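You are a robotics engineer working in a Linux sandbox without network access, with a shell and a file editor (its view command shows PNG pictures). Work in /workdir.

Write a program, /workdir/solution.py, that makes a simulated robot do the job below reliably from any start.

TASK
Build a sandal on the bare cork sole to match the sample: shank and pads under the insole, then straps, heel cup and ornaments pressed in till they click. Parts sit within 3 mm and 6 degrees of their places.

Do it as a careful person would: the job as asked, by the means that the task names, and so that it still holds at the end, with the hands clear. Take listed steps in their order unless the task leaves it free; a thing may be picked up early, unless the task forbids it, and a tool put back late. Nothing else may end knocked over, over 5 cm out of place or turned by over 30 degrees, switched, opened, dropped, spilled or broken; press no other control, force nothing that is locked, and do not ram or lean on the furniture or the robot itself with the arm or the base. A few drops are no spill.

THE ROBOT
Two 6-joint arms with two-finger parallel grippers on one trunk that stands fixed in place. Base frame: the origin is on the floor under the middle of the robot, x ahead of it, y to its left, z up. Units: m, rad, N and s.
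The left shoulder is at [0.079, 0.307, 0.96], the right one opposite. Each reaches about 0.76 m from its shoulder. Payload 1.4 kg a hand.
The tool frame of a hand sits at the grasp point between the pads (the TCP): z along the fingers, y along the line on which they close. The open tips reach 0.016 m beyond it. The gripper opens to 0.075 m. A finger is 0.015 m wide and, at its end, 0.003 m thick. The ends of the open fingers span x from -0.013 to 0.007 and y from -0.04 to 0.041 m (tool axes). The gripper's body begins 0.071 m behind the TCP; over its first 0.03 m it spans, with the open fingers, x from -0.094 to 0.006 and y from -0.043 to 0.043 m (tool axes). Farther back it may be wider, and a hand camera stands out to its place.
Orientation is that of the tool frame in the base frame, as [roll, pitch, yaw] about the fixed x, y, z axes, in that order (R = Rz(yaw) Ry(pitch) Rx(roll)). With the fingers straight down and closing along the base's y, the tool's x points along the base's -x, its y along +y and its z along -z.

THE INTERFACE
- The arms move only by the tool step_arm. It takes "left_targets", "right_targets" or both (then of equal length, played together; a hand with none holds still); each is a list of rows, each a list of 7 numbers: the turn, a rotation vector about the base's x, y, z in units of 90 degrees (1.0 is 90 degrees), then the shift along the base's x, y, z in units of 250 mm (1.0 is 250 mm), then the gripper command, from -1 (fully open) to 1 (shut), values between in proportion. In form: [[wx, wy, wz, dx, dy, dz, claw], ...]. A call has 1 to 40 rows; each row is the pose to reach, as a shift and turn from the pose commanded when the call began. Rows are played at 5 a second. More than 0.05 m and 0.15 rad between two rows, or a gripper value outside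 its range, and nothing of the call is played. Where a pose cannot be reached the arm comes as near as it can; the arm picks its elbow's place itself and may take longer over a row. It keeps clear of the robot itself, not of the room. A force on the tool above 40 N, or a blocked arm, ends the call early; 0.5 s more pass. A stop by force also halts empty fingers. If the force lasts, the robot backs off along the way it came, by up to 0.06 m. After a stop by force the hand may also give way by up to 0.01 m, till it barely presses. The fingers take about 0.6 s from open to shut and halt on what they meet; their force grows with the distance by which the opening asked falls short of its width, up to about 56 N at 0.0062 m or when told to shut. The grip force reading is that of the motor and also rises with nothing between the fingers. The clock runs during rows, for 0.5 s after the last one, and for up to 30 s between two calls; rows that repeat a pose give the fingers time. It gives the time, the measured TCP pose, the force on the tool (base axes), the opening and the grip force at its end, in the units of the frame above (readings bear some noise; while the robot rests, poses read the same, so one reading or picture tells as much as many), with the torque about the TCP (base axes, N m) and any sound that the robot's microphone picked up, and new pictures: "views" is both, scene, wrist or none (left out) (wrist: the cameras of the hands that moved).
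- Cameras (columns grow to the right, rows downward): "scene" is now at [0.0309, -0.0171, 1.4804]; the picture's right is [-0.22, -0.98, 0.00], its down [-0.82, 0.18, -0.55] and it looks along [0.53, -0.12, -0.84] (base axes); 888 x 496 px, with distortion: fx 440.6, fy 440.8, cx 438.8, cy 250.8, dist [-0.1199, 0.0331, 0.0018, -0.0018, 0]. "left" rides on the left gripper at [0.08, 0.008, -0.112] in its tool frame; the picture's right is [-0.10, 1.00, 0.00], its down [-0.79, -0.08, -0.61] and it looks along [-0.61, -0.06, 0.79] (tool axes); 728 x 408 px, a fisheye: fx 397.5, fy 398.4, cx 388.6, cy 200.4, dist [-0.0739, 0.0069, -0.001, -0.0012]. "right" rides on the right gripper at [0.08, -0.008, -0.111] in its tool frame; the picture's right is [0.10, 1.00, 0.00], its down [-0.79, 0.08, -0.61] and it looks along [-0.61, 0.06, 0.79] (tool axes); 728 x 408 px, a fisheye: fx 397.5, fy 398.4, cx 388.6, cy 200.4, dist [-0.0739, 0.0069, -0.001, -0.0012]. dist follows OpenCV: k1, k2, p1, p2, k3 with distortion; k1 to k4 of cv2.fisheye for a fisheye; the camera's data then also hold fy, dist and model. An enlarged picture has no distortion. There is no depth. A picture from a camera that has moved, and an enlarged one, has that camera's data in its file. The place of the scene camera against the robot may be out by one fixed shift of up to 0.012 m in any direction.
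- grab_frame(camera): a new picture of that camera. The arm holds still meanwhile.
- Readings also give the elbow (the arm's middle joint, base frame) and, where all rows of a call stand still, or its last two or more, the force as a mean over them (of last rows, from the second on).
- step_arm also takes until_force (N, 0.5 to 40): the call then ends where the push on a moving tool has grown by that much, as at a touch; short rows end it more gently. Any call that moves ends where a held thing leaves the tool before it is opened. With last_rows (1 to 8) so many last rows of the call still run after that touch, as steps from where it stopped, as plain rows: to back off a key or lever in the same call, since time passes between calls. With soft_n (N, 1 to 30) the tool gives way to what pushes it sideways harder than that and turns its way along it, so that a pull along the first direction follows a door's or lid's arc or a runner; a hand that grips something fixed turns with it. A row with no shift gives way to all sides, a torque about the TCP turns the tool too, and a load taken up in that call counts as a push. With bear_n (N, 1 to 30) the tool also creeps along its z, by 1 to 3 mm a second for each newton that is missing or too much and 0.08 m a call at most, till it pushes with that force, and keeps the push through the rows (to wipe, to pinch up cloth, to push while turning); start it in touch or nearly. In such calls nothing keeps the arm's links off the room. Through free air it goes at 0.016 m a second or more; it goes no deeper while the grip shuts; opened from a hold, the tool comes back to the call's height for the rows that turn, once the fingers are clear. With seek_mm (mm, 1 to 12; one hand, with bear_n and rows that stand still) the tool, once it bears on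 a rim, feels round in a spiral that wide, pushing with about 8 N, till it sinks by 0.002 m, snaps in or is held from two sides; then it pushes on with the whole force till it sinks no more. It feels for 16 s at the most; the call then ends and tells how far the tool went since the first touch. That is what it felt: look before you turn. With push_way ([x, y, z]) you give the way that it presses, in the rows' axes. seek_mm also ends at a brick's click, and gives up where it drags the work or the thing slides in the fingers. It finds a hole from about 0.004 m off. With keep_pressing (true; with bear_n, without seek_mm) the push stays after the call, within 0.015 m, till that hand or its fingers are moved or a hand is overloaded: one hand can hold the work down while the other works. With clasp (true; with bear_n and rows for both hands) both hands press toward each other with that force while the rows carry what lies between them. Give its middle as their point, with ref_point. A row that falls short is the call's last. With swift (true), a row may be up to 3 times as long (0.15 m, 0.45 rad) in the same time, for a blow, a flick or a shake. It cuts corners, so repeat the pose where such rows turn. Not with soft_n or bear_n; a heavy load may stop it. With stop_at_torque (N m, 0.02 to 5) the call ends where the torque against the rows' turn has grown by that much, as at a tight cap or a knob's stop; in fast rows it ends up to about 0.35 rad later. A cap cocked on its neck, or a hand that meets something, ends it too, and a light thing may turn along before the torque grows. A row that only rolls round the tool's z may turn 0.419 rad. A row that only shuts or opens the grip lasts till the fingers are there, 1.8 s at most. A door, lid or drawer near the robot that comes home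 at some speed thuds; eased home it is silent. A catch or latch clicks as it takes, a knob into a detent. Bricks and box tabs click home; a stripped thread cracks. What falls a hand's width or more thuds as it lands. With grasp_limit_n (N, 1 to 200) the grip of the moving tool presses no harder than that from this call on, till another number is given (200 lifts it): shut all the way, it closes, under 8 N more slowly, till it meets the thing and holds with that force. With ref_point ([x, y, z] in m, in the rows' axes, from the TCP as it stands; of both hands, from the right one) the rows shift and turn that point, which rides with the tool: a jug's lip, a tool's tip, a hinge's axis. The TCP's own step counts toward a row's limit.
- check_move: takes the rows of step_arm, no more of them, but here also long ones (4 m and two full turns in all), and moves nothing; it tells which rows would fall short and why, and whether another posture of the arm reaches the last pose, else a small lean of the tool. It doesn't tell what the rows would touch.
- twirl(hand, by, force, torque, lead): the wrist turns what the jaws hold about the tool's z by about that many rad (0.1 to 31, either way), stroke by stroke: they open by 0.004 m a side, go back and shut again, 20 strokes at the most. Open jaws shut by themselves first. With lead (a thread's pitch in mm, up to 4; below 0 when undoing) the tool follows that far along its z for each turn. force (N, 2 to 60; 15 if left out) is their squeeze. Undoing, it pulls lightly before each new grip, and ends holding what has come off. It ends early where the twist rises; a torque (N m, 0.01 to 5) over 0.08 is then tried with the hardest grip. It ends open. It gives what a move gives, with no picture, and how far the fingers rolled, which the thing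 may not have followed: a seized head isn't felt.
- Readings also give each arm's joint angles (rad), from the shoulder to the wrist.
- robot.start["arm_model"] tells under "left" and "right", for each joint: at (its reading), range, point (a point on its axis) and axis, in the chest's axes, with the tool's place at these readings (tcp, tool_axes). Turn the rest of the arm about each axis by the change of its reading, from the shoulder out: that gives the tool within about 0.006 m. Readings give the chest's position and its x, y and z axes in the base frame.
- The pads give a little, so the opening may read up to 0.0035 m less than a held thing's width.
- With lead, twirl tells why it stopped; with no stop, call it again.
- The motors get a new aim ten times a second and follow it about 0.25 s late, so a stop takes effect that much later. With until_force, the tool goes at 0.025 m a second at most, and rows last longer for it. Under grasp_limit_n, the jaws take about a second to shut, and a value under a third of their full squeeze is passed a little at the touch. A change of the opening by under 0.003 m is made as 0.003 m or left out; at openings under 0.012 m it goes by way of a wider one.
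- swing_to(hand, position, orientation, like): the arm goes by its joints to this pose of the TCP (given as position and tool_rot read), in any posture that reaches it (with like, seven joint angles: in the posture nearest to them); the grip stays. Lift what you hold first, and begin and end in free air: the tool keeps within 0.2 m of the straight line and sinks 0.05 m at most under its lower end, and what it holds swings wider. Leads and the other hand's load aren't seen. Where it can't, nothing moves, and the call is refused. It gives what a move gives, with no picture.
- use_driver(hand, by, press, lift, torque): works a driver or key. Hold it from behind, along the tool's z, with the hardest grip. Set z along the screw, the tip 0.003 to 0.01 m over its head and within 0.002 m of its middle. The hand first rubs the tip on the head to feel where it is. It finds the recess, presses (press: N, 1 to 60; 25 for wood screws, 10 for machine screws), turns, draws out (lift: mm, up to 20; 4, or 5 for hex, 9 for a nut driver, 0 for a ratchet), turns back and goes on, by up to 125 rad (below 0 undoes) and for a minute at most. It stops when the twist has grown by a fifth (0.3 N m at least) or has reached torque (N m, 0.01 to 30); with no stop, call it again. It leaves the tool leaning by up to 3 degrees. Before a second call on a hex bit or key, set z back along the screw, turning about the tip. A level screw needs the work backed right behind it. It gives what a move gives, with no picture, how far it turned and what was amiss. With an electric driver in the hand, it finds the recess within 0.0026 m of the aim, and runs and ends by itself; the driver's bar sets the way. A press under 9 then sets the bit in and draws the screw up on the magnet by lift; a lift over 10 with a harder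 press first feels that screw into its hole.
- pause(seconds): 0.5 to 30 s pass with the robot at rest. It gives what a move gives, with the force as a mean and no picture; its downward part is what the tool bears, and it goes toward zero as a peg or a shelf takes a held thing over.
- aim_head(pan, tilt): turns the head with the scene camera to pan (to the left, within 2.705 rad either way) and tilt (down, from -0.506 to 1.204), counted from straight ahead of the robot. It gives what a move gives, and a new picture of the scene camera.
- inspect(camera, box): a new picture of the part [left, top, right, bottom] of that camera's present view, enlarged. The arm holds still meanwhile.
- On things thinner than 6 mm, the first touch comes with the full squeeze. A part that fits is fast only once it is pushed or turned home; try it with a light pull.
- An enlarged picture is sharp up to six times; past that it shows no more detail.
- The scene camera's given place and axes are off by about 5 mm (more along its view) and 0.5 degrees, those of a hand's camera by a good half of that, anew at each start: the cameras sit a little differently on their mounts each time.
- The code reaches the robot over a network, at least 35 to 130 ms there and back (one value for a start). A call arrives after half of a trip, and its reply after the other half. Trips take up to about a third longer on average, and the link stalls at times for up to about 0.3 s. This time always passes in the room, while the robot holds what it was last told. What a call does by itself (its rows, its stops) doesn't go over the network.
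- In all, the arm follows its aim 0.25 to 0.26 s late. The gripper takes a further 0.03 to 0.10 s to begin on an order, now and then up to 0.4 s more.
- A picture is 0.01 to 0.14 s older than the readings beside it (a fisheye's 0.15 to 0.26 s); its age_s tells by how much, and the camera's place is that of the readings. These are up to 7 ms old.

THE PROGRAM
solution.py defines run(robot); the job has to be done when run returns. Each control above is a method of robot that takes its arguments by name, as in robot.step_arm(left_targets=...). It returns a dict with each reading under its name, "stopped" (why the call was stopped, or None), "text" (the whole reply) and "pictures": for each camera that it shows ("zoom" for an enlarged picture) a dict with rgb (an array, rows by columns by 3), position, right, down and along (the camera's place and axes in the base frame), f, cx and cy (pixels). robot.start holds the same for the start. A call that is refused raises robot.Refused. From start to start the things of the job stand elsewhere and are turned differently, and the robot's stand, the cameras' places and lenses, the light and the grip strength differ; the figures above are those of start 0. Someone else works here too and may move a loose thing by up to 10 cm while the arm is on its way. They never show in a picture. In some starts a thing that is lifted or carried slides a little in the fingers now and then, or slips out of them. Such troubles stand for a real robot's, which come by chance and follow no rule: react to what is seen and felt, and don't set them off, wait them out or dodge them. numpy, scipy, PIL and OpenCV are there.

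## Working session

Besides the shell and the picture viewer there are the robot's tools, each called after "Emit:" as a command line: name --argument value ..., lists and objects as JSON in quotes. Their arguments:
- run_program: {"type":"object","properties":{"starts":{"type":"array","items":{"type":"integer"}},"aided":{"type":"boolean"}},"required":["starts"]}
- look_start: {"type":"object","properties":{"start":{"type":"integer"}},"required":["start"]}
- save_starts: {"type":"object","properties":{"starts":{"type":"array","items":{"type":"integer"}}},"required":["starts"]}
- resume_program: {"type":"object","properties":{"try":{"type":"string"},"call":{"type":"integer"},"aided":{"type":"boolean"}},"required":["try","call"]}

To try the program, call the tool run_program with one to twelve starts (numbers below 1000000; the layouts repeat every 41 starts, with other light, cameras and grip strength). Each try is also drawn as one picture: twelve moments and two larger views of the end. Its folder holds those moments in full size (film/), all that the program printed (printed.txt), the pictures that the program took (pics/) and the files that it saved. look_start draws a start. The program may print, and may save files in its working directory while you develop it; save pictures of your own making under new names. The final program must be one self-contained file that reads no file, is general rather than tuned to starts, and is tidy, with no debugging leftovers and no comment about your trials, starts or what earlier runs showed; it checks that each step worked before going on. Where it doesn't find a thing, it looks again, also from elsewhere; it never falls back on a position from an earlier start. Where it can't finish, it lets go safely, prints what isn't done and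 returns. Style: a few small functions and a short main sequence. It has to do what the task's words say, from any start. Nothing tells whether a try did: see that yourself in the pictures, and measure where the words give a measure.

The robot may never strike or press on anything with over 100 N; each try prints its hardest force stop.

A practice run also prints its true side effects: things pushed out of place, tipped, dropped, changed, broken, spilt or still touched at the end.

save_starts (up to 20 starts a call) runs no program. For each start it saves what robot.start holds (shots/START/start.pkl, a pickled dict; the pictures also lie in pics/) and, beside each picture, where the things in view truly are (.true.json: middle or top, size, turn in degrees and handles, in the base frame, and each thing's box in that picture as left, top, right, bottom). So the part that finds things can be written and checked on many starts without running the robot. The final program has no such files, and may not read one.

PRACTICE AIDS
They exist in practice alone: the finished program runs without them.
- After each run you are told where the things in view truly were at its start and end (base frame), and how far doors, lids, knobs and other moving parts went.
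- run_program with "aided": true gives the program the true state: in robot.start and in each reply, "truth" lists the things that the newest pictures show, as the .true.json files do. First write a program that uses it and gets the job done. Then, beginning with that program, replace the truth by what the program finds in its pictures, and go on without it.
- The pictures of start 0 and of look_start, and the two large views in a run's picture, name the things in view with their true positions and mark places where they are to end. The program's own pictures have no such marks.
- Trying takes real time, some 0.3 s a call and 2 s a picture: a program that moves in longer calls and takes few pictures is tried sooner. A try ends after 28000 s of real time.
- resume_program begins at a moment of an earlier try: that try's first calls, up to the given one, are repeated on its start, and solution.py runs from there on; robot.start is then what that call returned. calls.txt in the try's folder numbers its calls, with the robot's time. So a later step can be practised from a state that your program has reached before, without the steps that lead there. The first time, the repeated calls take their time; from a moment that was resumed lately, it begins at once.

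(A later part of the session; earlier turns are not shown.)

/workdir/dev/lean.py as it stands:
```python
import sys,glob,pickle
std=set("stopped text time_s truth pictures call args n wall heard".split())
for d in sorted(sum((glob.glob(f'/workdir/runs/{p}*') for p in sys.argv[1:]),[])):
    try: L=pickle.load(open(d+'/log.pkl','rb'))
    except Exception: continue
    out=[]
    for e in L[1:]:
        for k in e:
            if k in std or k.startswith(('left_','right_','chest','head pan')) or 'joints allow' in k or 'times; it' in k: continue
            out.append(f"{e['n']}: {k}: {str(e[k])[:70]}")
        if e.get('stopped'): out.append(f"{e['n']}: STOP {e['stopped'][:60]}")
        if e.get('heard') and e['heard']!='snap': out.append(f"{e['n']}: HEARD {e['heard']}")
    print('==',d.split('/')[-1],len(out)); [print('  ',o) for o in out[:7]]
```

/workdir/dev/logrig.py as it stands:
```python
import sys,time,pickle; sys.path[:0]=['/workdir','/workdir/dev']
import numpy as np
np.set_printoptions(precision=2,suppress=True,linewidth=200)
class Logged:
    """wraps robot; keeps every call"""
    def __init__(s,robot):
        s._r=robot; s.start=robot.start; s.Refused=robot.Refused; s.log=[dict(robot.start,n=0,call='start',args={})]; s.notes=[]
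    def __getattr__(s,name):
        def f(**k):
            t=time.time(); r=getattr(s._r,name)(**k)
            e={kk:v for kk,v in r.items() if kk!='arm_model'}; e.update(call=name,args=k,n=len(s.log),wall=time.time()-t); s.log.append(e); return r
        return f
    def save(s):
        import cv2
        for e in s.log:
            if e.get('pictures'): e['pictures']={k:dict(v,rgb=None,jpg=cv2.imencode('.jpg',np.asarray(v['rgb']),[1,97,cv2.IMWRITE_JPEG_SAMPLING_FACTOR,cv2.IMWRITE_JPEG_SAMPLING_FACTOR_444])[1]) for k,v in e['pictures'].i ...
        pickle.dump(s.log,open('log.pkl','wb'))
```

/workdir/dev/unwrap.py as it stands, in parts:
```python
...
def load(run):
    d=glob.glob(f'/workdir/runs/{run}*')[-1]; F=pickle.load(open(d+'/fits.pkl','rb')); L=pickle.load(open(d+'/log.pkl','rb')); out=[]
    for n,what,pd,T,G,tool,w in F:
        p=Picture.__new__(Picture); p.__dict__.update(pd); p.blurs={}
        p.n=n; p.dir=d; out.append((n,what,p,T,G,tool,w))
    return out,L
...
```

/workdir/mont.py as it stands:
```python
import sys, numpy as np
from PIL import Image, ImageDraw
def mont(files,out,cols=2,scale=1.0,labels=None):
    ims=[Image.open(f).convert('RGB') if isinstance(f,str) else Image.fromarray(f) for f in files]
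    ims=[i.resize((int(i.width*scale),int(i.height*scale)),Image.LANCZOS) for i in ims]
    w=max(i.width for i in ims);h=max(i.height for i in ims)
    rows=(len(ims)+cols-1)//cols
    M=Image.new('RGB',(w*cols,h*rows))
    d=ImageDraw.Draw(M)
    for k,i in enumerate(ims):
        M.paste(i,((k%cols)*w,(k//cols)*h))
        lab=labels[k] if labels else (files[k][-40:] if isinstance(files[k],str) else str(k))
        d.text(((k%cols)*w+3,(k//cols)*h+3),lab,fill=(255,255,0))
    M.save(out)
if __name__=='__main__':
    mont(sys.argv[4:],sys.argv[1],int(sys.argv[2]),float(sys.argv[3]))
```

```bash
cd /workdir; cat src/80_work.py
```

```text
# ---------------------------------------------------------------- taking and putting down

SQUEEZE = {"insole": 20, "heel pad": 20, "forefoot pad": 20}
SMALL = ("heel pad", "forefoot pad", *CARRIERS)


def approach(bench, name, plan):
    """Brings a hand close to the part and sees exactly where that lies. Gives the hand, the grasp and the tool's pose."""
    last = None
    for habit in (1, 4, 20, 40, 80, 80):
        hand, grasp, tool = plan.choose(bench.poses[name], bench.room(name), habit)
        off = gap(backed(tool, STANDOFF), hand.tool)
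        if hand is last and np.linalg.norm(off[:3]) < 0.006 and np.linalg.norm(off[3:]) < 0.06:
            return hand, grasp, tool
        hand.opening = grasp.opening if hand is last else max(grasp.opening, 60)
        hovers, play = hand.inverse(np.array([backed(tool, by) for by in (STANDOFF, 0.05, 0.07, 0.09)]))
        clear = (play > 0.03) & (bench.room().clearance(hand, hovers, hand_balls(hand.opening))[0] > 0.01)
        hand.tried = hovers[:1]
        bench.travel(hand, hovers[0 if hand is last else np.flatnonzero(clear).max(initial=0)])
        watch(bench, hand, name, 0.008 if hand is last else 0.025, wide=hand is not last)
        last = hand
    raise Trouble(f"the hand does not get to the {name}")


def held_points(hand):
    return apply(hand.tool @ hand.hold, few(SOLIDS[hand.held].points))


def check_hold(bench, hand, picture=None, spread=(0.001, 0.0003, 0.001, 0.01, 0.03, 0.01)):
    """Measures how the part sits between the fingers, where it may have slid. A small part's range takes a close look."""
    name, tool, wide = hand.held, hand.tool, picture is not None
    picture, solid = picture or hand.look(held_points(hand)), (CLOSE_UP if hand.grasp.final else SOLIDS)[name]
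    T, others, pads = tool @ hand.hold, bench.in_view(hand, name), tool @ shift(0, 0, 0.012)

    def fits():
        slack = belief(T, pads, (0.004, 0.0005, 0.004, 0.04, 0.15, 0.04))
        rough = (Fit([(picture, others)], SOLIDS[name], T, slack, reaches(picture, tool, 5),
                     swung(picture, SOLIDS[name], T, reach, others[-1:])).T for reach in (0.002, 0.012))
        for guess in itertools.chain([T], rough):
            yield Fit([(picture, others)], solid, guess, belief(guess, pads, spread), reaches(picture, tool, 2), count=800)

    fit = best_fit(fits())
    trace("hold " + name, hand, picture, solid, fit, T, others)
    if fit.quality < 0.4:
        raise Trouble(f"the {name} is not held as it should be")
    step = middle_of(name, fit.T) - middle_of(name, T)
    ray = unit(middle_of(name, T) - picture.T[:3, 3]) * (wide and name in SMALL)
    hand.hold = inv(tool) @ shift(-ray * (ray @ step)) @ fit.T
    if ray.any() and np.linalg.norm(np.cross(ray, step)) > 1.2 * MM:
        check_hold(bench, hand, spread=(0.004, 0.0005, 0.004, 0.04, 0.1, 0.04))


def feel(hand, name, T, tool):
    """The shift from where a part seems to lie to where it is felt: on its top, or for a stud on the table beside it."""
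    ray = unit(middle_of(name, T) - (hand.tool @ hand.mount)[:3, 3])
    hand.opening, height = (hand.opening, T[2, 3]) if name in STUDS else (0, top_of(name, T)[2])
    touch = raised(tool, height - apply(tool, tips(0))[:, 2].min())
    hand.reach(backed(raised(touch, 0.007), 0.015), raised(touch, 0.007))
    hand.reach(raised(touch, -0.005), free=False)
    rise = np.clip((hand.tool - touch)[2, 3], -0.006, 0.006)
    trace("felt", name, gap(hand.tool, touch)[:3] * 1000, hand.reading("ft_force"))
    hand.reach(raised(touch, rise + 0.006))
    return shift(rise * np.r_[ray[2] * ray[:2], 1])


def pick(bench, name, plan):
    hand, grasp, tool = approach(bench, name, plan)
    T, hand.opening = bench.poses[name], grasp.opening
    if name in UPPERS or not grasp.final or T[2, 2] < 0.99 or perched(name, T):
        hand.reach(backed(tool, 0.02), tool)
    else:
        tool = feel(hand, name, T, tool) @ tool
        hand.grip(grasp.opening)
        hand.reach(tool)
    for _ in range(3):
        off = gap(tool, hand.tool)
        trace("at grasp", off * 1000)
        if abs(off[2]) < 1.1 * MM and np.linalg.norm(off[:3]) < 2.2 * MM:
            break
        hand.reach(tool)
    hand.grip(0, grasp_limit_n=SQUEEZE.get(name, 30))
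    hand.held, hand.grasp, hand.origin = name, grasp, hand.tool
    hand.hold = shift((inv(hand.tool) @ tool)[:3, 3] * [1, 0, 1]) @ inv(grasp.T)
    trace("gripped", name, hand.width, grasp.width, hand.reading("finger_force"))
    del bench.poses[name]
    hand.reach(raised(tool, 0.025))
    check_hold(bench, hand, spread=(0.001, 0.0005, 0.001, 0.04, 0.04, 0.04))
    return hand


def let_go(hand):
    """Opens the fingers and draws them back; gives the pose at which the part was left."""
    T, tool = hand.tool @ hand.hold, hand.tool
    hand.push(tool, T[:3, 3], 0 * UP, 1)
    hand.grip(max(hand.grasp.opening, 13))
    hand.held = None
    hand.reach(tool @ shift(0.008 * hand.grasp.away), tool @ shift(0.025 * hand.grasp.away))
    return T


def put_down(bench, hand, goal):
    name = hand.held
    bench.travel(hand, hand.inverse(raised(goal, 0.02) @ inv(hand.hold))[0])
    with contextlib.suppress(Trouble):
        check_hold(bench, hand)
    hand.reach(raised(goal, 0.005) @ inv(hand.hold), raised(goal, -0.003) @ inv(hand.hold), free=False)
    trace("put down", gap(hand.tool @ hand.hold, goal) * 1000)
    bench.poses[name] = settled(name, let_go(hand))


def put_back(bench, hand):
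    """Returns what the hand still holds to where it was taken from."""
    name = hand.held
    with contextlib.suppress(*MISHAPS):
        hand.grip(0)
        if hand.width > 1:
            hand.reach(raised(hand.tool, 0.015))
            bench.travel(hand, hand.inverse(raised(hand.origin, 0.02))[0])
            hand.reach(raised(hand.origin, 0.006), hand.origin, free=False)
    bench.poses[name] = hand.tool @ hand.hold
    with contextlib.suppress(*MISHAPS):
        let_go(hand)
    hand.held = None
```

```bash
cd /workdir; cat src/85_fit.py src/90_main.py
```

```text
# ---------------------------------------------------------------- fitting the parts

DEPTHS = {**dict.fromkeys(SEATS, TAB), **{name: pocket[3] for name, pocket in POCKETS.items()}, "insole": TOP - FLOOR, **PINS}
SEARCH = [(0, 0), (0, 0), (1.3, 0), (-1.3, 0), (0, 0), (2.6, 0), (-2.6, 0), (0, 1.2), (0, -1.2), (0, 0), (3.9, 0), (-3.9, 0)]
FORCES = (12, 19, 24, 28, 32, 35)
SHOULDER, WRIST_JOINTS = np.array([0, 1, 0, 0, 0, 0]), np.array([0, 0, 0, 1, 1, 1])


def look_at_seat(bench, hand, name):
    T = bench.poses["sole"] @ SEATS[name]
    around = np.array(list(itertools.product((-0.05, 0.05), (-0.05, 0.05), (0.005,))))
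    return hand.look(np.r_[apply(T, np.r_[around, few(SOLIDS[name].points)]), hand.tool[None, :3, 3]])


def sight_seat(bench, hand, picture, name):
    """Measures the sole in a picture, unless the held part hides it, and gives the pose in which the part belongs."""
    T, solid, others = bench.poses["sole"], bench.solid("sole"), bench.in_view(hand, "sole")
    prior = belief(T, T @ SEATS[name], [0.004, 0.004, 0.002, 0.01, 0.01, 0.02])
    fit = best_fit((Fit([(picture, others)], solid, T, prior, reaches(picture, T @ SEATS[name], first),
                        swung(picture, solid, T, reach, others[-2:]), 1500)
                    for reach, first in ((0.01, 4), (0.003, 8), (0.02, 4))), 0.8)
    trace("sole", hand, picture, solid, fit, T, others)
    if fit.quality > 0.45:
        bench.poses["sole"] = fit.T
    elif fit.seen > 60:
        raise Trouble("the sole is not where it was")
    if name not in CARRIERS:
        return bench.poses["sole"] @ SEATS[name]
    T, solid = bench.poses["sole"] @ SEATS[CARRIERS[name]], CLOSE_UP[CARRIERS[name]]
    others.append((sandal(tuple(part for part in bench.built if part != CARRIERS[name])), bench.poses["sole"]))
    fit = Fit([(picture, others)], solid, T, [0.0004] * 3 + [0.015, 0.005, 0.01], reaches(picture, T, 2))
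    trace("carrier", hand, picture, solid, fit, T, others)
    return fit.T @ inv(SEATS[CARRIERS[name]]) @ SEATS[name]


def sight_held(bench, hand):
    """Measures the held part and its seat in one picture."""
    picture = look_at_seat(bench, hand, hand.held)
    check_hold(bench, hand, picture)
    return sight_seat(bench, hand, picture, hand.held)


def span_of(name):
    return 0 if name in ROUND else 0.007 if name == "buckle" else 0.8 * SOLIDS[name].high[:2].max()


def miss_of(name, off):
    """The farthest sideways shift of a part's mating points, for this gap between two poses."""
    return np.hypot(*off[:2]) + span_of(name) * abs(off[5])


def mouth_of(hand, seat_pose):
    """The pose at which the held part, or else the fingertips, come down on the rim of its place."""
    below = max(0, -apply(inv(hand.hold), tips(hand.width))[:, 2].min())
    return raised(seat_pose, DEPTHS[hand.held] * MM + below)


def line_up(bench, hand, twin, aside):
    """Aims the held part with the wrist, so that the shoulder alone will lower it into its place.
    Gives the pose at the mouth of that, and the turn of the joints for each metre of rise."""
    name = hand.held
    for tries in range(12):
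        mouth = shift(aside) @ mouth_of(hand, sight_held(bench, hand) @ twin)
        joints, T = hand.joints, hand.tool @ hand.hold
        J, off = hand.jacobian(joints, T[:3, 3]), gap(mouth, T)
        weights = np.array([1, 1, 1, 0.01, 0.01, span_of(name) + 0.005])
        step = np.linalg.lstsq(J * (SHOULDER + WRIST_JOINTS) * weights[:, None], off * weights, rcond=None)[0]
        tilt, miss = np.hypot(*(off - J @ step)[3:5]), miss_of(name, off - J[:, 1] * off[2] / J[2, 1])
        trace("aim", off * [1e3, 1e3, 1e3, 57, 57, 57], f"miss {miss * 1e3:.1f} tilt {tilt * 57:.1f}")
        ready = -off[2] < 8 * MM and tilt * (span_of(name) + 0.03) < (1.2 + 0.15 * tries) * MM
        if ready and miss < (0.6 + 0.1 * tries) * MM:
            return mouth, SHOULDER / J[2, 1]
        if ready and -step[1] * J[2, 1] > 1.5 * MM and -off[2] > 1 * MM:
            hand.go(joints + step * WRIST_JOINTS)
        else:
            hand.go(hand.inverse(mouth @ inv(hand.hold))[0] + SHOULDER * 4.5 * MM / J[2, 1], pace=0.01)
    raise Trouble(f"the {name} cannot be lined up")


def set_in(bench, hand, twin):
    """Lowers the held part into the mouth of its place. While it lands beside that, tries along and across the line of sight."""
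    name = hand.held
    bench.travel(hand, hand.inverse(raised(mouth_of(hand, bench.poses["sole"] @ SEATS[name] @ twin), 0.012) @ inv(hand.hold))[0])
    sight = unit((hand.tool @ hand.hold - hand.tool @ hand.mount)[:3, 3] * [1, 1, 0])
    for tries, (along, across) in enumerate(SEARCH):
        mouth, rise = line_up(bench, hand, twin, (along * sight + across * np.cross(UP, sight)) * MM * (name not in INLAYS))
        level_with = hand.joints + rise * gap(mouth, hand.tool @ hand.hold)[2]
        hand.go(level_with - 3.5 * MM * rise, pace=0.002, free=False)
        if name not in INLAYS:
            trace("landed", gap(hand.tool @ hand.hold, mouth) * [1e3, 1e3, 1e3, 57, 57, 57])
            hand.push(raised(mouth, -0.002) @ inv(hand.hold), mouth[:3, 3], -5 * UP)
        mouth = mouth_of(hand, sight_seat(bench, hand, look_at_seat(bench, hand, name), name) @ twin)
        off = gap(mouth, hand.tool @ hand.hold)
        trace("down", -off * [1e3, 1e3, 1e3, 57, 57, 57])
        if off[2] > 1.6 * MM or name in INLAYS and miss_of(name, off) < (0.9 + 0.1 * tries) * MM:
            return mouth
        hand.push(hand.tool, mouth[:3, 3], 0 * UP, 1)
        hand.go(level_with + 4.5 * MM * rise, pace=0.004)
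    raise Trouble(f"the {name} does not go in")


def bear_down(hand, tool, point, forces):
    """Presses on a point, harder and harder until there is a click."""
    before = hand.rig.snaps
    for force in forces:
        hand.push(tool, point, -force * UP, 3)
        trace("pressed", force, gap(hand.tool, tool) * [1e3, 1e3, 1e3, 57, 57, 57], hand.reading("ft_force"), hand.rig.snaps - before)
        if hand.rig.snaps > before:
            break
    hand.push(tool, point, -2 * UP, 3)


def tipped(name, T):
    """Poses of an inlay that has caught on one side of its hollow."""
    rise = DEPTHS[name] * MM / 2
    for way in turn(2, np.arange(8) * np.pi / 4)[:, 0]:
        slope = 3 * rise / np.ptp(apply(T, SOLIDS[name].points) @ way)
        yield nudged(T, np.r_[0.002 * way + rise * UP, slope * np.cross(way, UP)])


def sight_part(bench, hand, name, guess, twin):
    """Measures a part that was left in its place: gives its pose and its seat. Its range from the camera is in some doubt."""
    guess, picture = inv(bench.poses["sole"]) @ guess, look_at_seat(bench, hand, name)
    bench.poses[name] = bench.poses["sole"] @ SEATS[name]
    seat_pose, solid, others = sight_seat(bench, hand, picture, name) @ twin, CLOSE_UP[name], bench.in_view(hand, name)

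    def fitted(T, spread):
        prior = belief(T, T, spread * np.r_[1, 1, 1, 1 / solid.high[[1, 0]], 1 / solid.radius])
        return Fit([(picture, others)], solid, T, prior, reaches(picture, T, 2.5))

    fit = fitted(seat_pose, 0.0005)
    if fit.quality < 0.85:
        guesses = [seat_pose, bench.poses["sole"] @ guess, *(tipped(name, seat_pose) if name in INLAYS else ())]
        trace("home", fit.quality)
        fit = max(fit, *(fitted(T, 0.002) for T in guesses), key=lambda f: f.quality + 0.08 * (f is fit))
    trace("part " + name, hand, picture, solid, fit, seat_pose, others)
    if fit.quality < 0.5:
        raise Trouble(f"the {name} is not at its place")
    ray = unit(fit.T[:3, 3] - picture.T[:3, 3])
    bench.poses[name] = shift(ray * np.clip((seat_pose - fit.T)[:3, 3] @ ray, -0.005, 0.005)) @ fit.T
    return bench.poses[name], seat_pose


def fingertip_at(bench, hand, name, point, edge):
    """The best pose of the closed hand for pressing down on a point, so many mm toward the lower edge of its end."""
    turns = [turn(2, yaw) @ turn(1, np.pi + lean) for yaw in np.radians(range(0, 360, 15)) for lean in np.radians(range(-45, 46, 5))]
    tools = np.array([pose(R, point - R @ [-edge * MM * np.clip(5 * R[2, 0], -1, 1), 0, 17.2 * MM]) for R in turns])
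    costs = posture_costs(hand, bench.room(name), raised(tools, 0.012), 0) + 2 * np.abs(tools[:, 2, 0])
    costs += 0.5 * np.abs(hand.inverse(tools)[0] - hand.joints).max(1)
    if np.isinf(costs.min()):
        raise Trouble("there is no room for a fingertip")
    return tools[costs.argmin()]


def press_home(bench, hand, name):
    """Presses on the top of a part with the closed fingertips."""
    point = top_of(name, bench.poses["sole"] @ SEATS[name])
    tool, hand.opening = shift(-point) @ fingertip_at(bench, hand, name, point, 4.5), 0
    bench.travel(hand, hand.inverse(shift(point + 0.014 * UP) @ tool)[0])
    point = top_of(name, sight_seat(bench, hand, look_at_seat(bench, hand, name), name))
    tool = shift(point) @ tool
    hand.reach(raised(tool, 0.006))
    trace("over", gap(hand.tool, tool) * 1e3, tool[2, :3])
    hand.reach(raised(tool, -0.002), free=False)
    bear_down(hand, tool, point, FORCES)
    hand.reach(raised(tool, 0.01), raised(tool, 0.025))


def stroke(bench, hand, name, T, seat_pose):
    """Presses on an inlay with the closed fingertips and draws it toward its place."""
    top, way = top_of(name, T), ((seat_pose - T)[:3, 3] + 0.01 * T[:3, 2]) * [1, 1, 0]
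    back, tool = hand.joints, fingertip_at(bench, hand, name, top, 7.7)
    hand.grip(0)
    hand.reach(raised(tool, 0.02), raised(tool, 0.006))
    hand.reach(raised(tool, -0.003), free=False)
    start = hand.tool
    for drag in (0.8, 1.3, 1.7, 2.1):
        hand.push(shift(way - 0.002 * UP) @ start, top, drag * unit(way) - 2.5 * UP, 1)
        trace("stroke", drag, (hand.tool - start)[:3, 3] * 1e3)
        if (hand.tool - start)[:3, 3] @ unit(way) > np.linalg.norm(way) + 1.5 * MM:
            break
    hand.push(hand.tool, top, -6 * UP)
    hand.push(hand.tool, top, 0 * UP, 1)
    hand.go(hand.inverse(raised(hand.tool, 0.012))[0], back, pace=0.02)


def fit_in(bench, hand, twin):
    """Puts the held part into its place, and sees that it sits there and, unless it is an inlay, has clicked."""
    name, snaps = hand.held, bench.rig.snaps
    try:
        mouth = set_in(bench, hand, twin)
        if name not in INLAYS and bench.rig.snaps == snaps:
            hand.grip(0, grasp_limit_n=30 if name in ARCHES else 45)
            middle = mouth @ seat(0, CUP_MIDDLE if name == "heel cup" else 0, 0)
            bear_down(hand, raised(mouth, -DEPTHS[name] * MM) @ inv(hand.hold), middle[:3, 3], FORCES[:5])
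    except Trouble:
        if bench.rig.snaps == snaps:
            raise
    T = let_go(hand)
    for _ in range(6 if name in INLAYS else 4):
        if name not in INLAYS and bench.rig.snaps > snaps:
            return
        T, seat_pose = sight_part(bench, hand, name, T, twin)
        trace("unseated", unseated(name, T, seat_pose) * 1e3)
        if name in INLAYS and unseated(name, T, seat_pose) < 1.8 * MM:
            return
        if name in INLAYS:
            stroke(bench, hand, name, T, seat_pose)
        elif unseated(name, T, seat_pose) < 0.008 and name != "heel cup":
            press_home(bench, hand, name)
        else:
            break
    raise Trouble(f"the {name} does not sit right")


def install(bench, name):
    """Takes a part to its place, by way of the table if it has to be turned or handed over."""
    plan = Plan(bench.hands, name, bench.poses[name], bench.poses["sole"] @ SEATS[name], bench.room(name))
    for _ in range(5):
        hand = pick(bench, name, plan)
        goal, seated = plan.goal(hand, hand.grasp, inv(hand.hold))
        if seated:
            fit_in(bench, hand, inv(plan.seats[0]) @ goal)
            bench.built += (name,)
            bench.poses.pop(name, None)
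            trace("built", name)
            return
        put_down(bench, hand, goal)
    raise Trouble(f"the {name} cannot be brought to its place")


# ---------------------------------------------------------------- the job

def locate(bench, name, near=None, overall=True):
    """Finds a thing: close to where it was last, then from the head, then all over the table with the hands' cameras."""
    if near is not None and name not in bench.poses:
        scan(bench, np.r_[np.clip(near[:2, 3], bench.table[0] + 0.05, bench.table[1] - 0.05), TABLE_Z])
    if overall and name not in bench.poses:
        survey(bench)
    grid = [np.r_[bench.table[0] + (x, y), TABLE_Z] for y in np.linspace(0.14, 1.06, 6) for x in (0.1, 0.3)]
    neighbour = bench.poses.get(SUPPORTS.get(name, ("stand",))[0]) if near is None else near
    for spot in sorted(grid, key=lambda spot: 0 if neighbour is None else np.linalg.norm(spot - neighbour[:3, 3])):
        if name not in bench.poses:
            scan(bench, spot)
    if name not in bench.poses:
        raise Missing(f"the {name} is nowhere to be seen")


def build(bench, name):
    """Installs one part, and starts on it afresh after any mishap."""
    last = None
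    for hand in bench.hands:
        hand.tried, hand.failed = [], []
    for tries in range(10):
        try:
            locate(bench, name, last, overall=tries % 3 != 2)
            return install(bench, name)
        except MISHAPS as trouble:
            print(f"{name}: {trouble}")
            trace("TROUBLE", trouble)
            if isinstance(trouble, Missing) and tries > 1:
                break
        for hand in bench.hands:
            hand.tried, hand.failed = [], [*hand.failed, *hand.tried]
            if hand.held:
                put_back(bench, hand)
        last = bench.poses.pop(name, last)
    raise Trouble(f"the {name} could not be fitted")


def prepare(bench):
    """Learns where the table and all things are, and where the hands truly are."""
    for hand in bench.hands:
        hand.synchronise()
    survey(bench)
    locate(bench, "sole")
    calibrate(bench)
    for name in wanted(bench):
        with contextlib.suppress(Trouble):
            locate(bench, name, overall=False)


def run(robot):
    bench = Bench(robot)
    try:
        prepare(bench)
        for name in SEATS:
            build(bench, name)
    except MISHAPS as trouble:
        print(f"Stopped: {trouble}. Not fitted: {', '.join(loose(bench))}.")
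    for hand in bench.hands:
        with contextlib.suppress(*MISHAPS):
            bench.park(hand)
```

```bash
cd /workdir; sed -n 240,290p src/60_plan.py; cat sum.sh t.sh; ./sum.sh 055 14; python3 dev/lean.py 055 | head -30
```

```text
            places, twins = free_places(self.name, self.room, self.tilts), self.twins[::max(1, len(self.twins) // 12)]
            self.stops = (places[:, None] @ twins).reshape(-1, 4, 4)
            down, up = stop_costs(self.arms, self.room, self.name, self.stops)
            for _ in range(3):
                onward = (up + self.ahead[..., None]).min((0, 1)).reshape(-1, len(twins)).min(1)
                self.onward = 6 + np.repeat(onward, len(twins))
                self.ahead = np.minimum(self.ahead, (down + self.onward).min(2, initial=np.inf))

    def options(self, T, room, habit, askew):
        """The best of the ways to take the part at T: its whole cost, its own share of that, arm, grasp and tool pose."""
        grasps, rest = grasps_of(self.name), T if perched(self.name, T) else settled(self.name, T)
        tools = np.array([(rest @ self.twins[:, None] @ grasp.entries(askew)).reshape(-1, 4, 4) for grasp in grasps])
        openings = [min(OPEN, grasp.opening + 8 * askew) for grasp in grasps]
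        own = np.array([[grasp.cost + 4 * askew + posture_costs(arm, room, *way) for grasp, *way in zip(grasps, tools, openings)]
                        for arm in self.arms])
        if (own + self.ahead[..., None]).min() > 10.5:
            self.consider_stops()
        tools = T @ inv(rest) @ tools
        costs = own + self.ahead[..., None]
        for cost, arm in zip(costs, self.arms):
            hovers = arm.inverse(backed(tools, STANDOFF))[0]
            cost += habit * np.minimum(np.abs(hovers - arm.joints).max(-1), 0.6)
            cost += sum(4 * np.exp(-10 * np.square(hovers - joints).sum(-1)) for joints in arm.failed)
        a, g, k = np.unravel_index(costs.argmin(), costs.shape)
        grasp = copy.copy(grasps[g])
        grasp.opening = openings[g]
        return costs[a, g, k], own[a, g, k], self.arms[a], grasp, tools[g, k]

    def choose(self, T, room, habit):
        """The best arm, grasp and tool pose for the part at T: by habit near the present posture, and unlike any that failed."""
        best = self.options(T, room, habit, False)
        if best[1] > 12 or np.isinf(best[0]):
            best = min(best, self.options(T, room, habit, True), key=lambda option: option[0])
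        if np.isinf(best[0]):
            raise Trouble(f"no hand can get at the {self.name}")
        return best[2:]

    def goal(self, arm, grasp, grip):
        """Where to take the part, given the tool's true pose in its frame, and whether that is the seat."""
        opening = grasp.opening
        direct = 2 * posture_costs(arm, self.room, self.seats @ grip, opening) + grazing(self.name, grasp)
        if direct.min() > 9:
            self.consider_stops()
            poses, awkward = laid_down(self.name, self.stops, grip, opening)
            away = np.abs(arm.inverse(poses @ grip)[0] - arm.joints).max(-1)
            costs = posture_costs(arm, self.room, poses @ grip, opening) + awkward + self.onward + 0.3 * away
            if costs.min(initial=np.inf) < direct.min():
                return poses[costs.argmin()], False
        if np.isinf(direct.min()):
            raise Trouble(f"there is no place for the {self.name}")
        return self.seats[direct.argmin()], True
#!/bin/bash
# summary of runs with prefix $1
for d in /workdir/runs/$1*; do echo "== $(basename $d) $(grep -h WALL $d/trace.txt) built $(grep -c BUILT $d/trace.txt) landings $(grep -c '] down' $d/trace.txt) picks $(grep -c gripped $d/trace.txt) strokes $(grep -c 'stroke 0.8' $d/trace.txt)"; grep -h -E "TROUBLE" $d/trace.txt | cut -c1-110 | head -${2:-8}; grep -h -E "\] END" $d/trace.txt | python3 -c "
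import sys,re
for l in sys.stdin:
    m=re.search(r'END (.*) TRUE \[(.*)\] yaw (.*) tilt (.*)',l)
    if not m: print('   ?',l.strip()); continue
    v=[float(x) for x in m[2].split()]
    if sum(x*x for x in v)**.5>2.6 or float(m[4])>3 or abs(float(m[3]))>3 and 'stud' not in m[1] and m[1]!='heel pad': print('   OFF',m[1],v,m[3],m[4],end=';')
print()"; done
#!/bin/bash
# t.sh RUNDIR a b [exclude-regex]: trace lines of calls a..b
sed -E 's/ +/ /g; s/\[ /[/g; s/\. / /g; s/\.\]/]/g; s/-0 /0 /g' /workdir/runs/$1/trace.txt | awk -F'[][]' -v a=$2 -v b=$3 '$2>=a && $2<=b' | grep -v -E "^\[[0-9]+\] (${4:-ZZZ})" | cut -c1-135
== 055_start0 [708] WALL 1479 built 8 landings 23 picks 18 strokes 2
[554] TROUBLE the small stud is not where it was
[601] TROUBLE the small stud is not at its place
[603] TROUBLE the arm is held up
[607] TROUBLE the arm is held up
[611] TROUBLE the arm is held up
[616] TROUBLE no hand can get at the small stud
[619] TROUBLE the arm is held up
[687] TROUBLE the robot refused: row 1 steps farther than a row can; nothing moved
[701] TROUBLE no hand can get at the small stud
[707] TROUBLE no hand can get at the small stud
   OFF small stud [-16.9, -0.8, 3.4] -85.0 131;   OFF buckle [105.9, -343.9, -54.9] -9.0 0;   OFF large stud [50.4, -310.1, -94.6] -73.0 0;
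== 055_start1 [273] WALL 513 built 3 landings 3 picks 5 strokes 3
[191] TROUBLE it slipped out of the fingers
[218] TROUBLE the insole is not where it was
[222] TROUBLE the insole is not where it was
[226] TROUBLE the insole is not where it was
[231] TROUBLE the insole is not where it was
[236] TROUBLE the insole is not where it was
[240] TROUBLE the insole is not where it was
[262] TROUBLE the insole is not where it was
[267] TROUBLE the insole is not where it was
[271] TROUBLE the insole is not where it was
   OFF insole [-96.0, 239.0, -20.1] -8.0 17;   OFF toe strap [-125.6, 31.2, -33.2] 13.0 90;   OFF wide strap [-161.6, -182.9, -34.1] -78.0 90;   OFF instep strap [150.0, -448.1, -49.2] 47.0 90;   OFF heel cup [-2.8, -310.2, -30.1] -5.0 90;   OFF small stud [-99.6, -113.8, -54.6] -10.0 0;   OFF buckle [130.4, -296.9, -54.9] -2.0 0;   OFF large stud [43.0, -421.1, -94.6] 71.0 0;
== 055_start10 [748] WALL 1197 built 1 landings 6 picks 8 strokes 30
[163] TROUBLE the heel pad does not sit right
[262] TROUBLE the heel pad does not sit right
[362] TROUBLE the heel pad does not sit right
[379] TROUBLE the hand does not get to the heel pad
[431] TROUBLE the heel pad is not held as it should be
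[543] TROUBLE the heel pad does not sit right
[595] TROUBLE the heel pad cannot be lined up
[615] TROUBLE the hand does not get to the heel pad
[726] TROUBLE the heel pad does not sit right
[746] TROUBLE the hand does not get to the heel pad
   OFF forefoot pad [167.4, 455.1, -22.6] 56.0 0;   OFF insole [-58.0, 315.0, -17.1] -10.0 0;   OFF toe strap [101.1, 1.2, -33.2] -89.0 90;   OFF wide strap [90.9, -469.9, -34.1] -68.0 90;   OFF instep strap [-64.6, -405.1, -49.2] 72.0 90;   OFF heel cup [-5.1, -294.2, -30.1] -14.0 90;   OFF small stud [-77.9, -58.8, -54.6] 77.0 0;   OFF buckle [132.9, -308.9, -54.9] -33.0 0;   OFF large stud [-61.6, -299.1, -94.6] 2.0 0;
== 055_start2 [549] WALL 1113 built 11 landings 13 picks 16 strokes 4
[242] TROUBLE the toe strap is not where it was

== 055_start4 [666] WALL 1309 built 9 landings 17 picks 14 strokes 4
[612] TROUBLE the buckle is not where it was
[628] TROUBLE the buckle is not where it was
[665] TROUBLE the buckle is nowhere to be seen
   OFF buckle [62.9, -307.9, -70.9] 20.0 16;   OFF large stud [-68.6, -383.1, -94.6] 86.0 0;
== 055_start7 [953] WALL 1473 built 1 landings 9 picks 11 strokes 39
[220] TROUBLE the heel pad does not sit right
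[237] TROUBLE the heel pad is not held as it should be
[337] TROUBLE the heel pad does not sit right
[448] TROUBLE the heel pad does not sit right
[550] TROUBLE the heel pad does not sit right
[601] TROUBLE the arm is held up
[686] TROUBLE the heel pad is not at its place
[799] TROUBLE the heel pad does not sit right
[842] TROUBLE the heel pad is not held as it should be
[951] TROUBLE the heel pad does not sit right
   OFF forefoot pad [-173.5, 119.1, -22.6] -64.0 0;   OFF insole [-124.0, 240.0, -17.1] -2.0 0;   OFF toe strap [-104.2, -2.8, -33.2] 73.0 90;   OFF wide strap [108.3, -449.0, -34.1] -71.0 90;   OFF instep strap [-31.2, -551.2, -49.2] 84.0 90;   OFF heel cup [-166.3, -371.2, -30.1] -63.0 90;   OFF small stud [-103.2, -84.8, -54.6] -21.0 0;   OFF buckle [47.3, -329.0, -54.9] -12.0 0;   OFF large stud [-46.2, -322.2, -94.6] 27.0 0;
== 055_start8 [585] WALL 1170 built 11 landings 12 picks 17 strokes 5

== 055_start9 [864] WALL 1742 built 8 landings 11 picks 19 strokes 0
[337] TROUBLE the hand does not get to the instep strap
[351] TROUBLE the hand does not get to the instep strap
[365] TROUBLE the hand does not get to the instep strap
[470] TROUBLE the hand does not get to the heel cup
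[489] TROUBLE the hand does not get to the heel cup
[536] TROUBLE the heel cup cannot be lined up
[570] TROUBLE the sole is not where it was
[596] TROUBLE the hand does not get to the heel cup
[643] TROUBLE the heel cup cannot be lined up
[696] TROUBLE the heel cup cannot be lined up
[722] TROUBLE the hand does not get to the heel cup
[741] TROUBLE the hand does not get to the heel cup
[790] TROUBLE no hand can get at the small stud
[823] TROUBLE the robot refused: row 1 steps farther than a row can; nothing moved
   OFF small stud [11.1, -205.8, -54.6] -66.0 0;   OFF buckle [112.9, -372.9, -54.9] -40.0 0;   OFF large stud [-39.6, -219.1, -94.6] 3.0 0;
== 055_start0 81
   596: stops so far: 1
   596: stopped in row 5 (right hand): the arm was blocked; the commanded pose is now the measured one
   596: STOP stopped in row 5 (right hand): the arm was blocked; the comm
   597: stops so far: 1
   598: stops so far: 1
   599: stops so far: 1
   600: stops so far: 1
== 055_start1 2
   191: stopped in row 5 (left hand): the held thing left the tool; the commanded pose is now the measured o
   191: STOP stopped in row 5 (left hand): the held thing left the tool; 
== 055_start10 0
== 055_start2 0
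== 055_start4 1
   530: right hand out of reach, approached as far as the arm can: row 17 (row 17: joint 4 at its end (1 is at the shoulder); short by 0.
== 055_start7 0
== 055_start8 0
== 055_start9 388
   300: stops so far: 1
   300: stopped in row 5 (left hand): the arm was blocked; the commanded pose is now the measured one
   300: STOP stopped in row 5 (left hand): the arm was blocked; the comma
   301: stops so far: 1
   302: stops so far: 1
   303: stops so far: 1
   304: stops so far: 1
```

```bash
cd /workdir; cat dev/harness.py | head -120; ./t.sh 055_start10 90 165 | head -70
```

```text
import sys,time,pickle,os; sys.path[:0]=['/workdir','/workdir/dev']
import sol
from sol import *
from logrig import Logged
np.set_printoptions(precision=1,suppress=True,linewidth=200)
U=np.array([1e3]*3+[57.3]*3)
class H:
    def __init__(s,robot):
        s.R=Logged(robot); s.out=open('trace.txt','w'); s.fits=[]; s.t0=time.time(); sol.trace=s.trace; s.bench=None; s.current=None
    def say(s,*a):
        with np.printoptions(precision=1,suppress=True): print(f'[{len(s.R.log)-1}]',*a,flush=True,file=s.out)
    def trace(s,what,*a):
        if a and isinstance(a[0],Hand) and len(a)>3 and isinstance(a[3],Fit):
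            hand,p,solid,fit,T=a[:5]; others=a[5] if len(a)>5 else ()
            o=Outline(p,solid,fit.T,others,700); im=(255*(p.rgb/255.)**.7).astype(np.uint8)
            if len(o.points):
                off,pw=o.measure(p,3)
                for x,u,b in zip(o.pixels,off,pw): cv2.circle(im,tuple((x*16).astype(int)),16,(0,255,0) if abs(u)<1.5 and b>.3 else (255,0,255),-1,cv2.LINE_AA,4)
            n=len(s.R.log)-1; cv2.imwrite(f'f{n:04d}_{what.replace(" ","_")}.jpg',im[...,::-1])
            s.fits.append((n,what,{k:v for k,v in p.__dict__.items() if k not in('rgb','blurs')},fit.T,T,hand.tool,hand.width)); pickle.dump(s.fits,open('fits.pkl','wb'))
            s.say(what,hand.side[0],f'q {fit.quality:.2f} n {fit.seen}',gap(fit.T,T)*U)
        elif what=='built': s.say('BUILT',*a,s.true_seat(a[0])); s.check(a[0])
        elif what in('touch','down','aim','pressed'): s.say(what,*a,s.true_seat(s.current,what!='pressed'))
        elif what=='gripped': s.current=a[0]; s.say(what,*a)
        else: s.say(what,*a)
    def true_seat(s,name,mouth=False):
        from tf import TRUE
        tr=s.truth()
        if 'cork sole' not in tr: return ''
        k=[x for kk,x in tr.items() if kk.startswith(TRUE.get(name,name))]
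        if not k: return ''
        S=lying('sole',0,*tr['cork sole']['centre'][:2],np.radians(tr['cork sole']['yaw']))
        return f"TRUE {((np.array(k[0]['centre'])-middle_of(name,S@SEATS[name]))*1e3-UP*DEPTHS[name]*mouth).round(1)} yaw {(k[0]['yaw']-tr['cork sole']['yaw']+90)%180-90} tilt {k[0]['tilt']}"
    def check(s,tag=''):
        b=s.bench; st=dict(table=b.table,poses=b.poses,built=b.built,correction=b.correction,hands=[{k:v for k,v in h.__dict__.items() if k!='rig'} for h in b.hands])
        n=len(s.R.log)-1; pickle.dump(st,open(f'state{n}.pkl','wb')); s.say('CHECKPOINT',tag,'t',b.rig.readings['time_s'],'wall',round(time.time()-s.t0))
    def restore(s,path):
        st=pickle.load(open(path,'rb')); b=s.bench=Bench.__new__(Bench); b.rig=Rig(s.R); b.hands=[]
        for d in st.pop('hands'):
            h=Hand.__new__(Hand); h.__dict__.update(dict(tried=[],failed=[],hold=None),**d); h.rig=b.rig; b.hands.append(h)
        b.__dict__.update(st); return b
    def truth(s):
        d={}
        for e in s.R.log:
            for t in e.get('truth') or []: d[t['name']]=t
        return d
    def compare(s):
        from tf import TRUE
        np.set_printoptions(precision=1)
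        tr=s.truth(); out=[]
        for n,T in s.bench.poses.items():
            k=[x for kk,x in tr.items() if kk.startswith(TRUE.get(n,n))]
            if k: out.append(f"{n[:6]} {(middle_of(n,T)-k[0]['centre'])*1e3}")
        s.say(' '.join(out))

def full(robot):
    h=H(robot); B=sol.Bench
    def bench(r): h.bench=B(r); return h.bench
    sol.Bench=bench; cal=sol.calibrate
    def calibrate(b): cal(b); h.compare(); h.check('calibrated')
    sol.calibrate=calibrate
    try: sol.run(h.R)
    finally:
        for n in SEATS: h.say('END',n,h.true_seat(n))
        h.say('WALL',round(time.time()-h.t0)); h.R.save()
[91] hold heel pad l q 0.78 n 732 [-0.2 -0.3 1.2 -0.2 0.1 0 ]
[91] sole l q 0.77 n 843 [-3.4 1.6 -1 0 0.3 -0.2]
[91] aim [-4 0.1 -12.4 -0.3 0.1 0.1] miss 2.9 tilt 1.0 TRUE [4.9 -0.5 12.4] yaw 12.0 tilt 7
[93] hold heel pad l q 0.75 n 733 [-0.4 -0.1 1.1 -0.1 0.3 0 ]
[93] sole l q 0.79 n 760 [0.8 0.7 -0.5 0.1 -0.2 0.1]
[93] aim [-0.4 1.4 -2.9 0.4 0.2 0.1] miss 1.1 tilt 0.1 TRUE [0.9 -1.5 2.4] yaw 12.0 tilt 7
[95] hold heel pad l q 0.74 n 732 [-0.3 -0.4 1.9 0 0.1 0 ]
[95] sole l q 0.77 n 751 [-0.2 0.2 0.1 -0.1 0.1 -0.1]
[95] aim [-1.4 0.9 -2.7 0.1 0.4 -0.1] miss 0.4 tilt 0.2 TRUE [1.9 -1.5 2.4] yaw 12.0 tilt 7
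[97] sole l q 0.78 n 764 [0.6 0.6 -0.3 0.1 0 0.2]
[97] down [-0.6 0.3 -3.2 0.3 0.3 0.1] TRUE [-0.1 -0.5 -3.6] yaw 12.0 tilt 7
[101] sole l q 0.82 n 951 [-0.4 0.3 -0.3 -0.1 0.1 0.2]
[101] home 0.48729508196721316
[101] part heel pad l q 0.94 n 500 [-1.1 -1 5.9 -3.1 1.8 0.1]
[101] unseated 2.1692220064913457
[105] stroke 0.8 [1.3 1.4 -0.5]
[106] stroke 1.3 [1.8 2.1 -0.8]
[107] stroke 1.7 [1.8 2.4 -0.8]
[111] sole l q 0.83 n 928 [0 -0.7 0.7 -0.1 0 -0.1]
[111] home 0.5011831519167061
[111] part heel pad l q 0.95 n 436 [0.6 -0.3 6 0.7 -13.2 -0.8]
[111] unseated 4.951337267123471
[115] stroke 0.8 [-1.9 -1 -1 ]
[116] stroke 1.3 [-2.9 -0.6 -0.8]
[117] stroke 1.7 [-3.2 -0.5 -0.7]
[118] stroke 2.1 [-3.5 -0.5 -0.7]
[122] sole l q 0.83 n 932 [-0.2 -0.2 -0.2 0 -0.1 0 ]
[122] home 0.5176022835394861
[122] part heel pad l q 0.93 n 437 [-0.6 1 6 15.6 -1.3 -0.3]
[122] unseated 5.571904367654219
[126] stroke 0.8 [-0.5 -2.2 -0.2]
[127] stroke 1.3 [1.8 -5.6 0.2]
[128] stroke 1.7 [1.9 -7.2 0 ]
[132] sole l q 0.82 n 938 [0.2 1 0.2 -0.2 0.2 0.1]
[132] home 0.5471611721611722
[132] part heel pad l q 0.95 n 437 [-0.6 0.8 6 15.5 -0.7 0.7]
[132] unseated 5.5506774548100255
[136] stroke 0.8 [-1.1 -1.6 -0.3]
[137] stroke 1.3 [-0.9 -2.1 -0.2]
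[138] stroke 1.7 [0.9 -4.5 -0.3]
[139] stroke 2.1 [1 -8.3 0.1]
[143] sole l q 0.81 n 921 [0.4 0.2 -0.2 0.2 0 0 ]
[143] home 0.5334905660377358
[143] part heel pad l q 0.95 n 426 [-0.5 0.7 6 15.3 -1.6 0.7]
[143] unseated 5.58306966183451
[147] stroke 0.8 [-0.3 -3.3 -0.3]
[148] stroke 1.3 [0.1 -4.9 -0.1]
[149] stroke 1.7 [0.1 -6.3 0 ]
[153] sole l q 0.82 n 933 [-1.4 -0.8 -0.5 0.2 -0.2 -0.2]
[153] home 0.5387523629489603
[153] part heel pad l q 0.95 n 418 [-0.5 0.8 6 15.2 -1.2 0.2]
[153] unseated 5.510799499311824
[157] stroke 0.8 [-1.1 -1.8 -0.5]
[158] stroke 1.3 [-1.2 -2 -0.6]
[159] stroke 1.7 [-0.1 -4.1 -0.5]
[160] stroke 2.1 [1.5 -11 0.4]
[163] TROUBLE the heel pad does not sit right
[165] sole l q 0.86 n 414 [1.3 0.1 -1.4 0.5 -0.2 0.2]
[165] insole l q 0.90 n 116 [-4.1 0.8 -0.3 0 0.1 0.5]
[165] toe strap l q 0.89 n 384 [-2.8 3.7 -1.4 -0.7 -0.6 0.4]
[165] scan [35.8 2.4 74 ] {'heel pad': array([359., 23., 772])}
```

```bash
cd /workdir; ./t.sh 055_start10 60 91 | head -50; ls runs/055_start10/f0{09,10,11,12}*; python3 - <<'E'
import sys,pickle; sys.path[:0]=['.','dev']
from unwrap import load
F,L=load('055_start10')
for n,e in enumerate(L):
    if 85<n<170:
        for t in e.get('truth') or []:
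            if 'heel pad' in t['name'] or 'heel' in t['name'] and 'pad' in t['name']: print(n,t['name'],t['centre'],t['yaw'],t['tilt'])
E
```

```text
[60] gripped shank 12.9 13.999999999985999 27.6
[62] hold shank l q 0.93 n 597 [0.2 -0.4 0.1 -0.9 -0.3 -0.2]
[64] hold shank l q 0.96 n 599 [0 0.3 0.5 0 -0.1 0 ]
[64] sole l q 0.91 n 770 [-1.6 -1.3 0.9 -0.5 0.1 -0.2]
[64] aim [-0.9 -1.5 -13.5 -0.3 0.1 0 ] miss 6.1 tilt 0.7 TRUE [1.7 0.8 13.9] yaw 0.0 tilt 0
[66] hold shank l q 0.95 n 597 [0 1.2 1.6 1.2 0.1 0 ]
[66] sole l q 0.93 n 807 [-0.3 -0.3 0.2 -0.1 0 0 ]
[66] aim [-1.7 0.5 -3.5 -1 0.3 0 ] miss 1.0 tilt 1.1 TRUE [1.7 -2.2 2.9] yaw 0.0 tilt 1
[68] hold shank l q 0.94 n 596 [0 -0.3 -0.5 -0.4 0.1 0 ]
[68] sole l q 0.92 n 783 [0.6 0.4 0.1 0 0 0.1]
[68] aim [-1 1.5 -3.5 -0.4 -0.1 0 ] miss 0.4 tilt 0.9 TRUE [1.7 -2.2 2.9] yaw 0.0 tilt 1
[70] sole l q 0.93 n 795 [-0.1 -0.3 -0.3 0 0 0 ]
[70] down [-0.2 -0.1 0.1 0.9 0.5 -0.1] TRUE [-0.3 -1.2 -0.1] yaw 0.0 tilt 1
[74] sole l q 0.88 n 931 [0.2 0.4 0.1 0.1 0 0 ]
[74] part shank l q 1.00 n 446 [0 0.9 0.6 0.7 0.4 -0.3]
[74] unseated 0.8513244352303952
[74] BUILT shank TRUE [0.7 -0.2 -0.1] yaw -1.0 tilt 0
[74] CHECKPOINT shank t 175.3 wall 216
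[76] heel pad l q 0.94 n 500 [1.1 0.8 3.8 0.1 0 1 ]
[78] heel pad l q 0.91 n 500 [-1.1 0.1 -1.4 0.4 -0.3 3 ]
[80] heel pad l q 0.89 n 500 [1.2 0.6 0.1 0.3 -0.4 -2 ]
[82] felt heel pad [1.2 -1 -2.9] [3.2, -0.5, -0.7]
[85] at grasp [0.8 0.1 0.1 -0.7 -3.2 2.1]
[86] gripped heel pad 33.5 34.950300097981994 16.7
[88] hold heel pad l q 0.88 n 747 [-0.8 -0.7 -0.7 -5.3 6.4 -0.6]
[91] hold heel pad l q 0.78 n 732 [-0.2 -0.3 1.2 -0.2 0.1 0 ]
[91] sole l q 0.77 n 843 [-3.4 1.6 -1 0 0.3 -0.2]
[91] aim [-4 0.1 -12.4 -0.3 0.1 0.1] miss 2.9 tilt 1.0 TRUE [4.9 -0.5 12.4] yaw 12.0 tilt 7
runs/055_start10/f0091_hold_heel_pad.jpg
runs/055_start10/f0091_sole.jpg
runs/055_start10/f0093_hold_heel_pad.jpg
runs/055_start10/f0093_sole.jpg
runs/055_start10/f0095_hold_heel_pad.jpg
runs/055_start10/f0095_sole.jpg
runs/055_start10/f0097_sole.jpg
runs/055_start10/f0101_part_heel_pad.jpg
runs/055_start10/f0101_sole.jpg
runs/055_start10/f0111_part_heel_pad.jpg
runs/055_start10/f0111_sole.jpg
runs/055_start10/f0122_part_heel_pad.jpg
runs/055_start10/f0122_sole.jpg
86 heel pad [0.575, 0.153, 0.744] 15.0 0
87 heel pad [0.575, 0.153, 0.767] 15.0 0
88 heel pad [0.575, 0.153, 0.767] 15.0 0
89 heel pad [0.397, 0.054, 0.886] 152.0 8
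90 heel pad [0.366, 0.016, 0.788] -167.0 7
91 heel pad [0.366, 0.016, 0.788] -167.0 7
92 heel pad [0.362, 0.015, 0.778] -167.0 7
93 heel pad [0.362, 0.015, 0.778] -167.0 7
94 heel pad [0.363, 0.015, 0.778] -167.0 7
95 heel pad [0.363, 0.015, 0.778] -167.0 7
96 heel pad [0.361, 0.016, 0.772] -167.0 7
97 heel pad [0.361, 0.016, 0.772] -167.0 7
98 heel pad [0.361, 0.016, 0.772] -167.0 7
99 heel pad [0.361, 0.016, 0.766] -167.0 0
100 heel pad [0.361, 0.016, 0.766] -166.0 0
101 heel pad [0.361, 0.016, 0.766] -166.0 0
102 heel pad [0.361, 0.016, 0.766] -166.0 0
103 heel pad [0.361, 0.016, 0.766] -166.0 0
104 heel pad [0.361, 0.016, 0.766] -166.0 0
105 heel pad [0.361, 0.016, 0.766] -166.0 0
106 heel pad [0.361, 0.016, 0.766] -166.0 0
107 heel pad [0.361, 0.016, 0.766] -166.0 0
108 heel pad [0.361, 0.016, 0.766] -166.0 0
109 heel pad [0.361, 0.016, 0.766] -166.0 0
110 heel pad [0.361, 0.016, 0.766] -166.0 0
111 heel pad [0.361, 0.016, 0.766] -166.0 0
112 heel pad [0.361, 0.016, 0.766] -166.0 0
113 heel pad [0.361, 0.016, 0.766] -166.0 0
114 heel pad [0.361, 0.016, 0.766] -166.0 0
115 heel pad [0.361, 0.016, 0.766] -166.0 0
116 heel pad [0.361, 0.016, 0.766] -166.0 0
117 heel pad [0.361, 0.016, 0.766] -166.0 0
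118 heel pad [0.361, 0.016, 0.766] -166.0 0
119 heel pad [0.361, 0.016, 0.766] -166.0 0
120 heel pad [0.361, 0.016, 0.766] -166.0 0
121 heel pad [0.361, 0.016, 0.766] -166.0 0
122 heel pad [0.361, 0.016, 0.766] -166.0 0
123 heel pad [0.361, 0.016, 0.766] -166.0 0
124 heel pad [0.361, 0.016, 0.766] -166.0 0
125 heel pad [0.361, 0.016, 0.766] -166.0 0
126 heel pad [0.361, 0.016, 0.766] -166.0 0
127 heel pad [0.361, 0.016, 0.766] -166.0 0
128 heel pad [0.361, 0.016, 0.766] -166.0 0
129 heel pad [0.361, 0.016, 0.766] -166.0 0
130 heel pad [0.361, 0.016, 0.766] -166.0 0
131 heel pad [0.361, 0.016, 0.766] -166.0 0
132 heel pad [0.361, 0.016, 0.766] -166.0 0
133 heel pad [0.361, 0.016, 0.766] -166.0 0
134 heel pad [0.361, 0.016, 0.766] -166.0 0
135 heel pad [0.361, 0.016, 0.766] -166.0 0
136 heel pad [0.361, 0.016, 0.766] -166.0 0
137 heel pad [0.361, 0.016, 0.766] -166.0 0
138 heel pad [0.361, 0.016, 0.766] -167.0 0
139 heel pad [0.361, 0.016, 0.766] -167.0 0
140 heel pad [0.361, 0.016, 0.766] -167.0 0
141 heel pad [0.361, 0.016, 0.766] -167.0 0
142 heel pad [0.361, 0.016, 0.766] -167.0 0
143 heel pad [0.361, 0.016, 0.766] -167.0 0
144 heel pad [0.361, 0.016, 0.766] -167.0 0
145 heel pad [0.361, 0.016, 0.766] -167.0 0
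146 heel pad [0.361, 0.016, 0.766] -167.0 0
147 heel pad [0.361, 0.016, 0.766] -167.0 0
148 heel pad [0.361, 0.016, 0.766] -167.0 0
149 heel pad [0.361, 0.016, 0.766] -167.0 0
150 heel pad [0.361, 0.016, 0.766] -167.0 0
151 heel pad [0.361, 0.016, 0.766] -167.0 0
152 heel pad [0.361, 0.016, 0.766] -167.0 0
153 heel pad [0.361, 0.016, 0.766] -167.0 0
154 heel pad [0.361, 0.016, 0.766] -167.0 0
155 heel pad [0.361, 0.016, 0.766] -167.0 0
156 heel pad [0.361, 0.016, 0.766] -167.0 0
157 heel pad [0.361, 0.016, 0.766] -167.0 0
158 heel pad [0.361, 0.016, 0.766] -167.0 0
159 heel pad [0.361, 0.015, 0.766] -167.0 0
160 heel pad [0.361, 0.015, 0.766] -167.0 0
161 heel pad [0.361, 0.015, 0.766] -167.0 0
162 heel pad [0.361, 0.015, 0.766] -167.0 0
163 heel pad [0.361, 0.015, 0.766] -167.0 0
164 heel pad [0.361, 0.015, 0.766] -167.0 0
165 heel pad [0.361, 0.015, 0.766] -167.0 0
166 heel pad [0.361, 0.015, 0.766] -167.0 0
167 heel pad [0.361, 0.015, 0.766] -167.0 0
168 heel pad [0.361, 0.015, 0.766] -167.0 0
169 heel pad [0.361, 0.015, 0.766] -167.0 0
```

```bash
cd /workdir; python3 mont.py v/m.png 2 0.7 runs/055_start10/f0101_part_heel_pad.jpg runs/055_start10/f0122_part_heel_pad.jpg runs/055_start10/f0095_hold_heel_pad.jpg runs/055_start10/f0101_sole.jpg
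```

```text
(no output)
```

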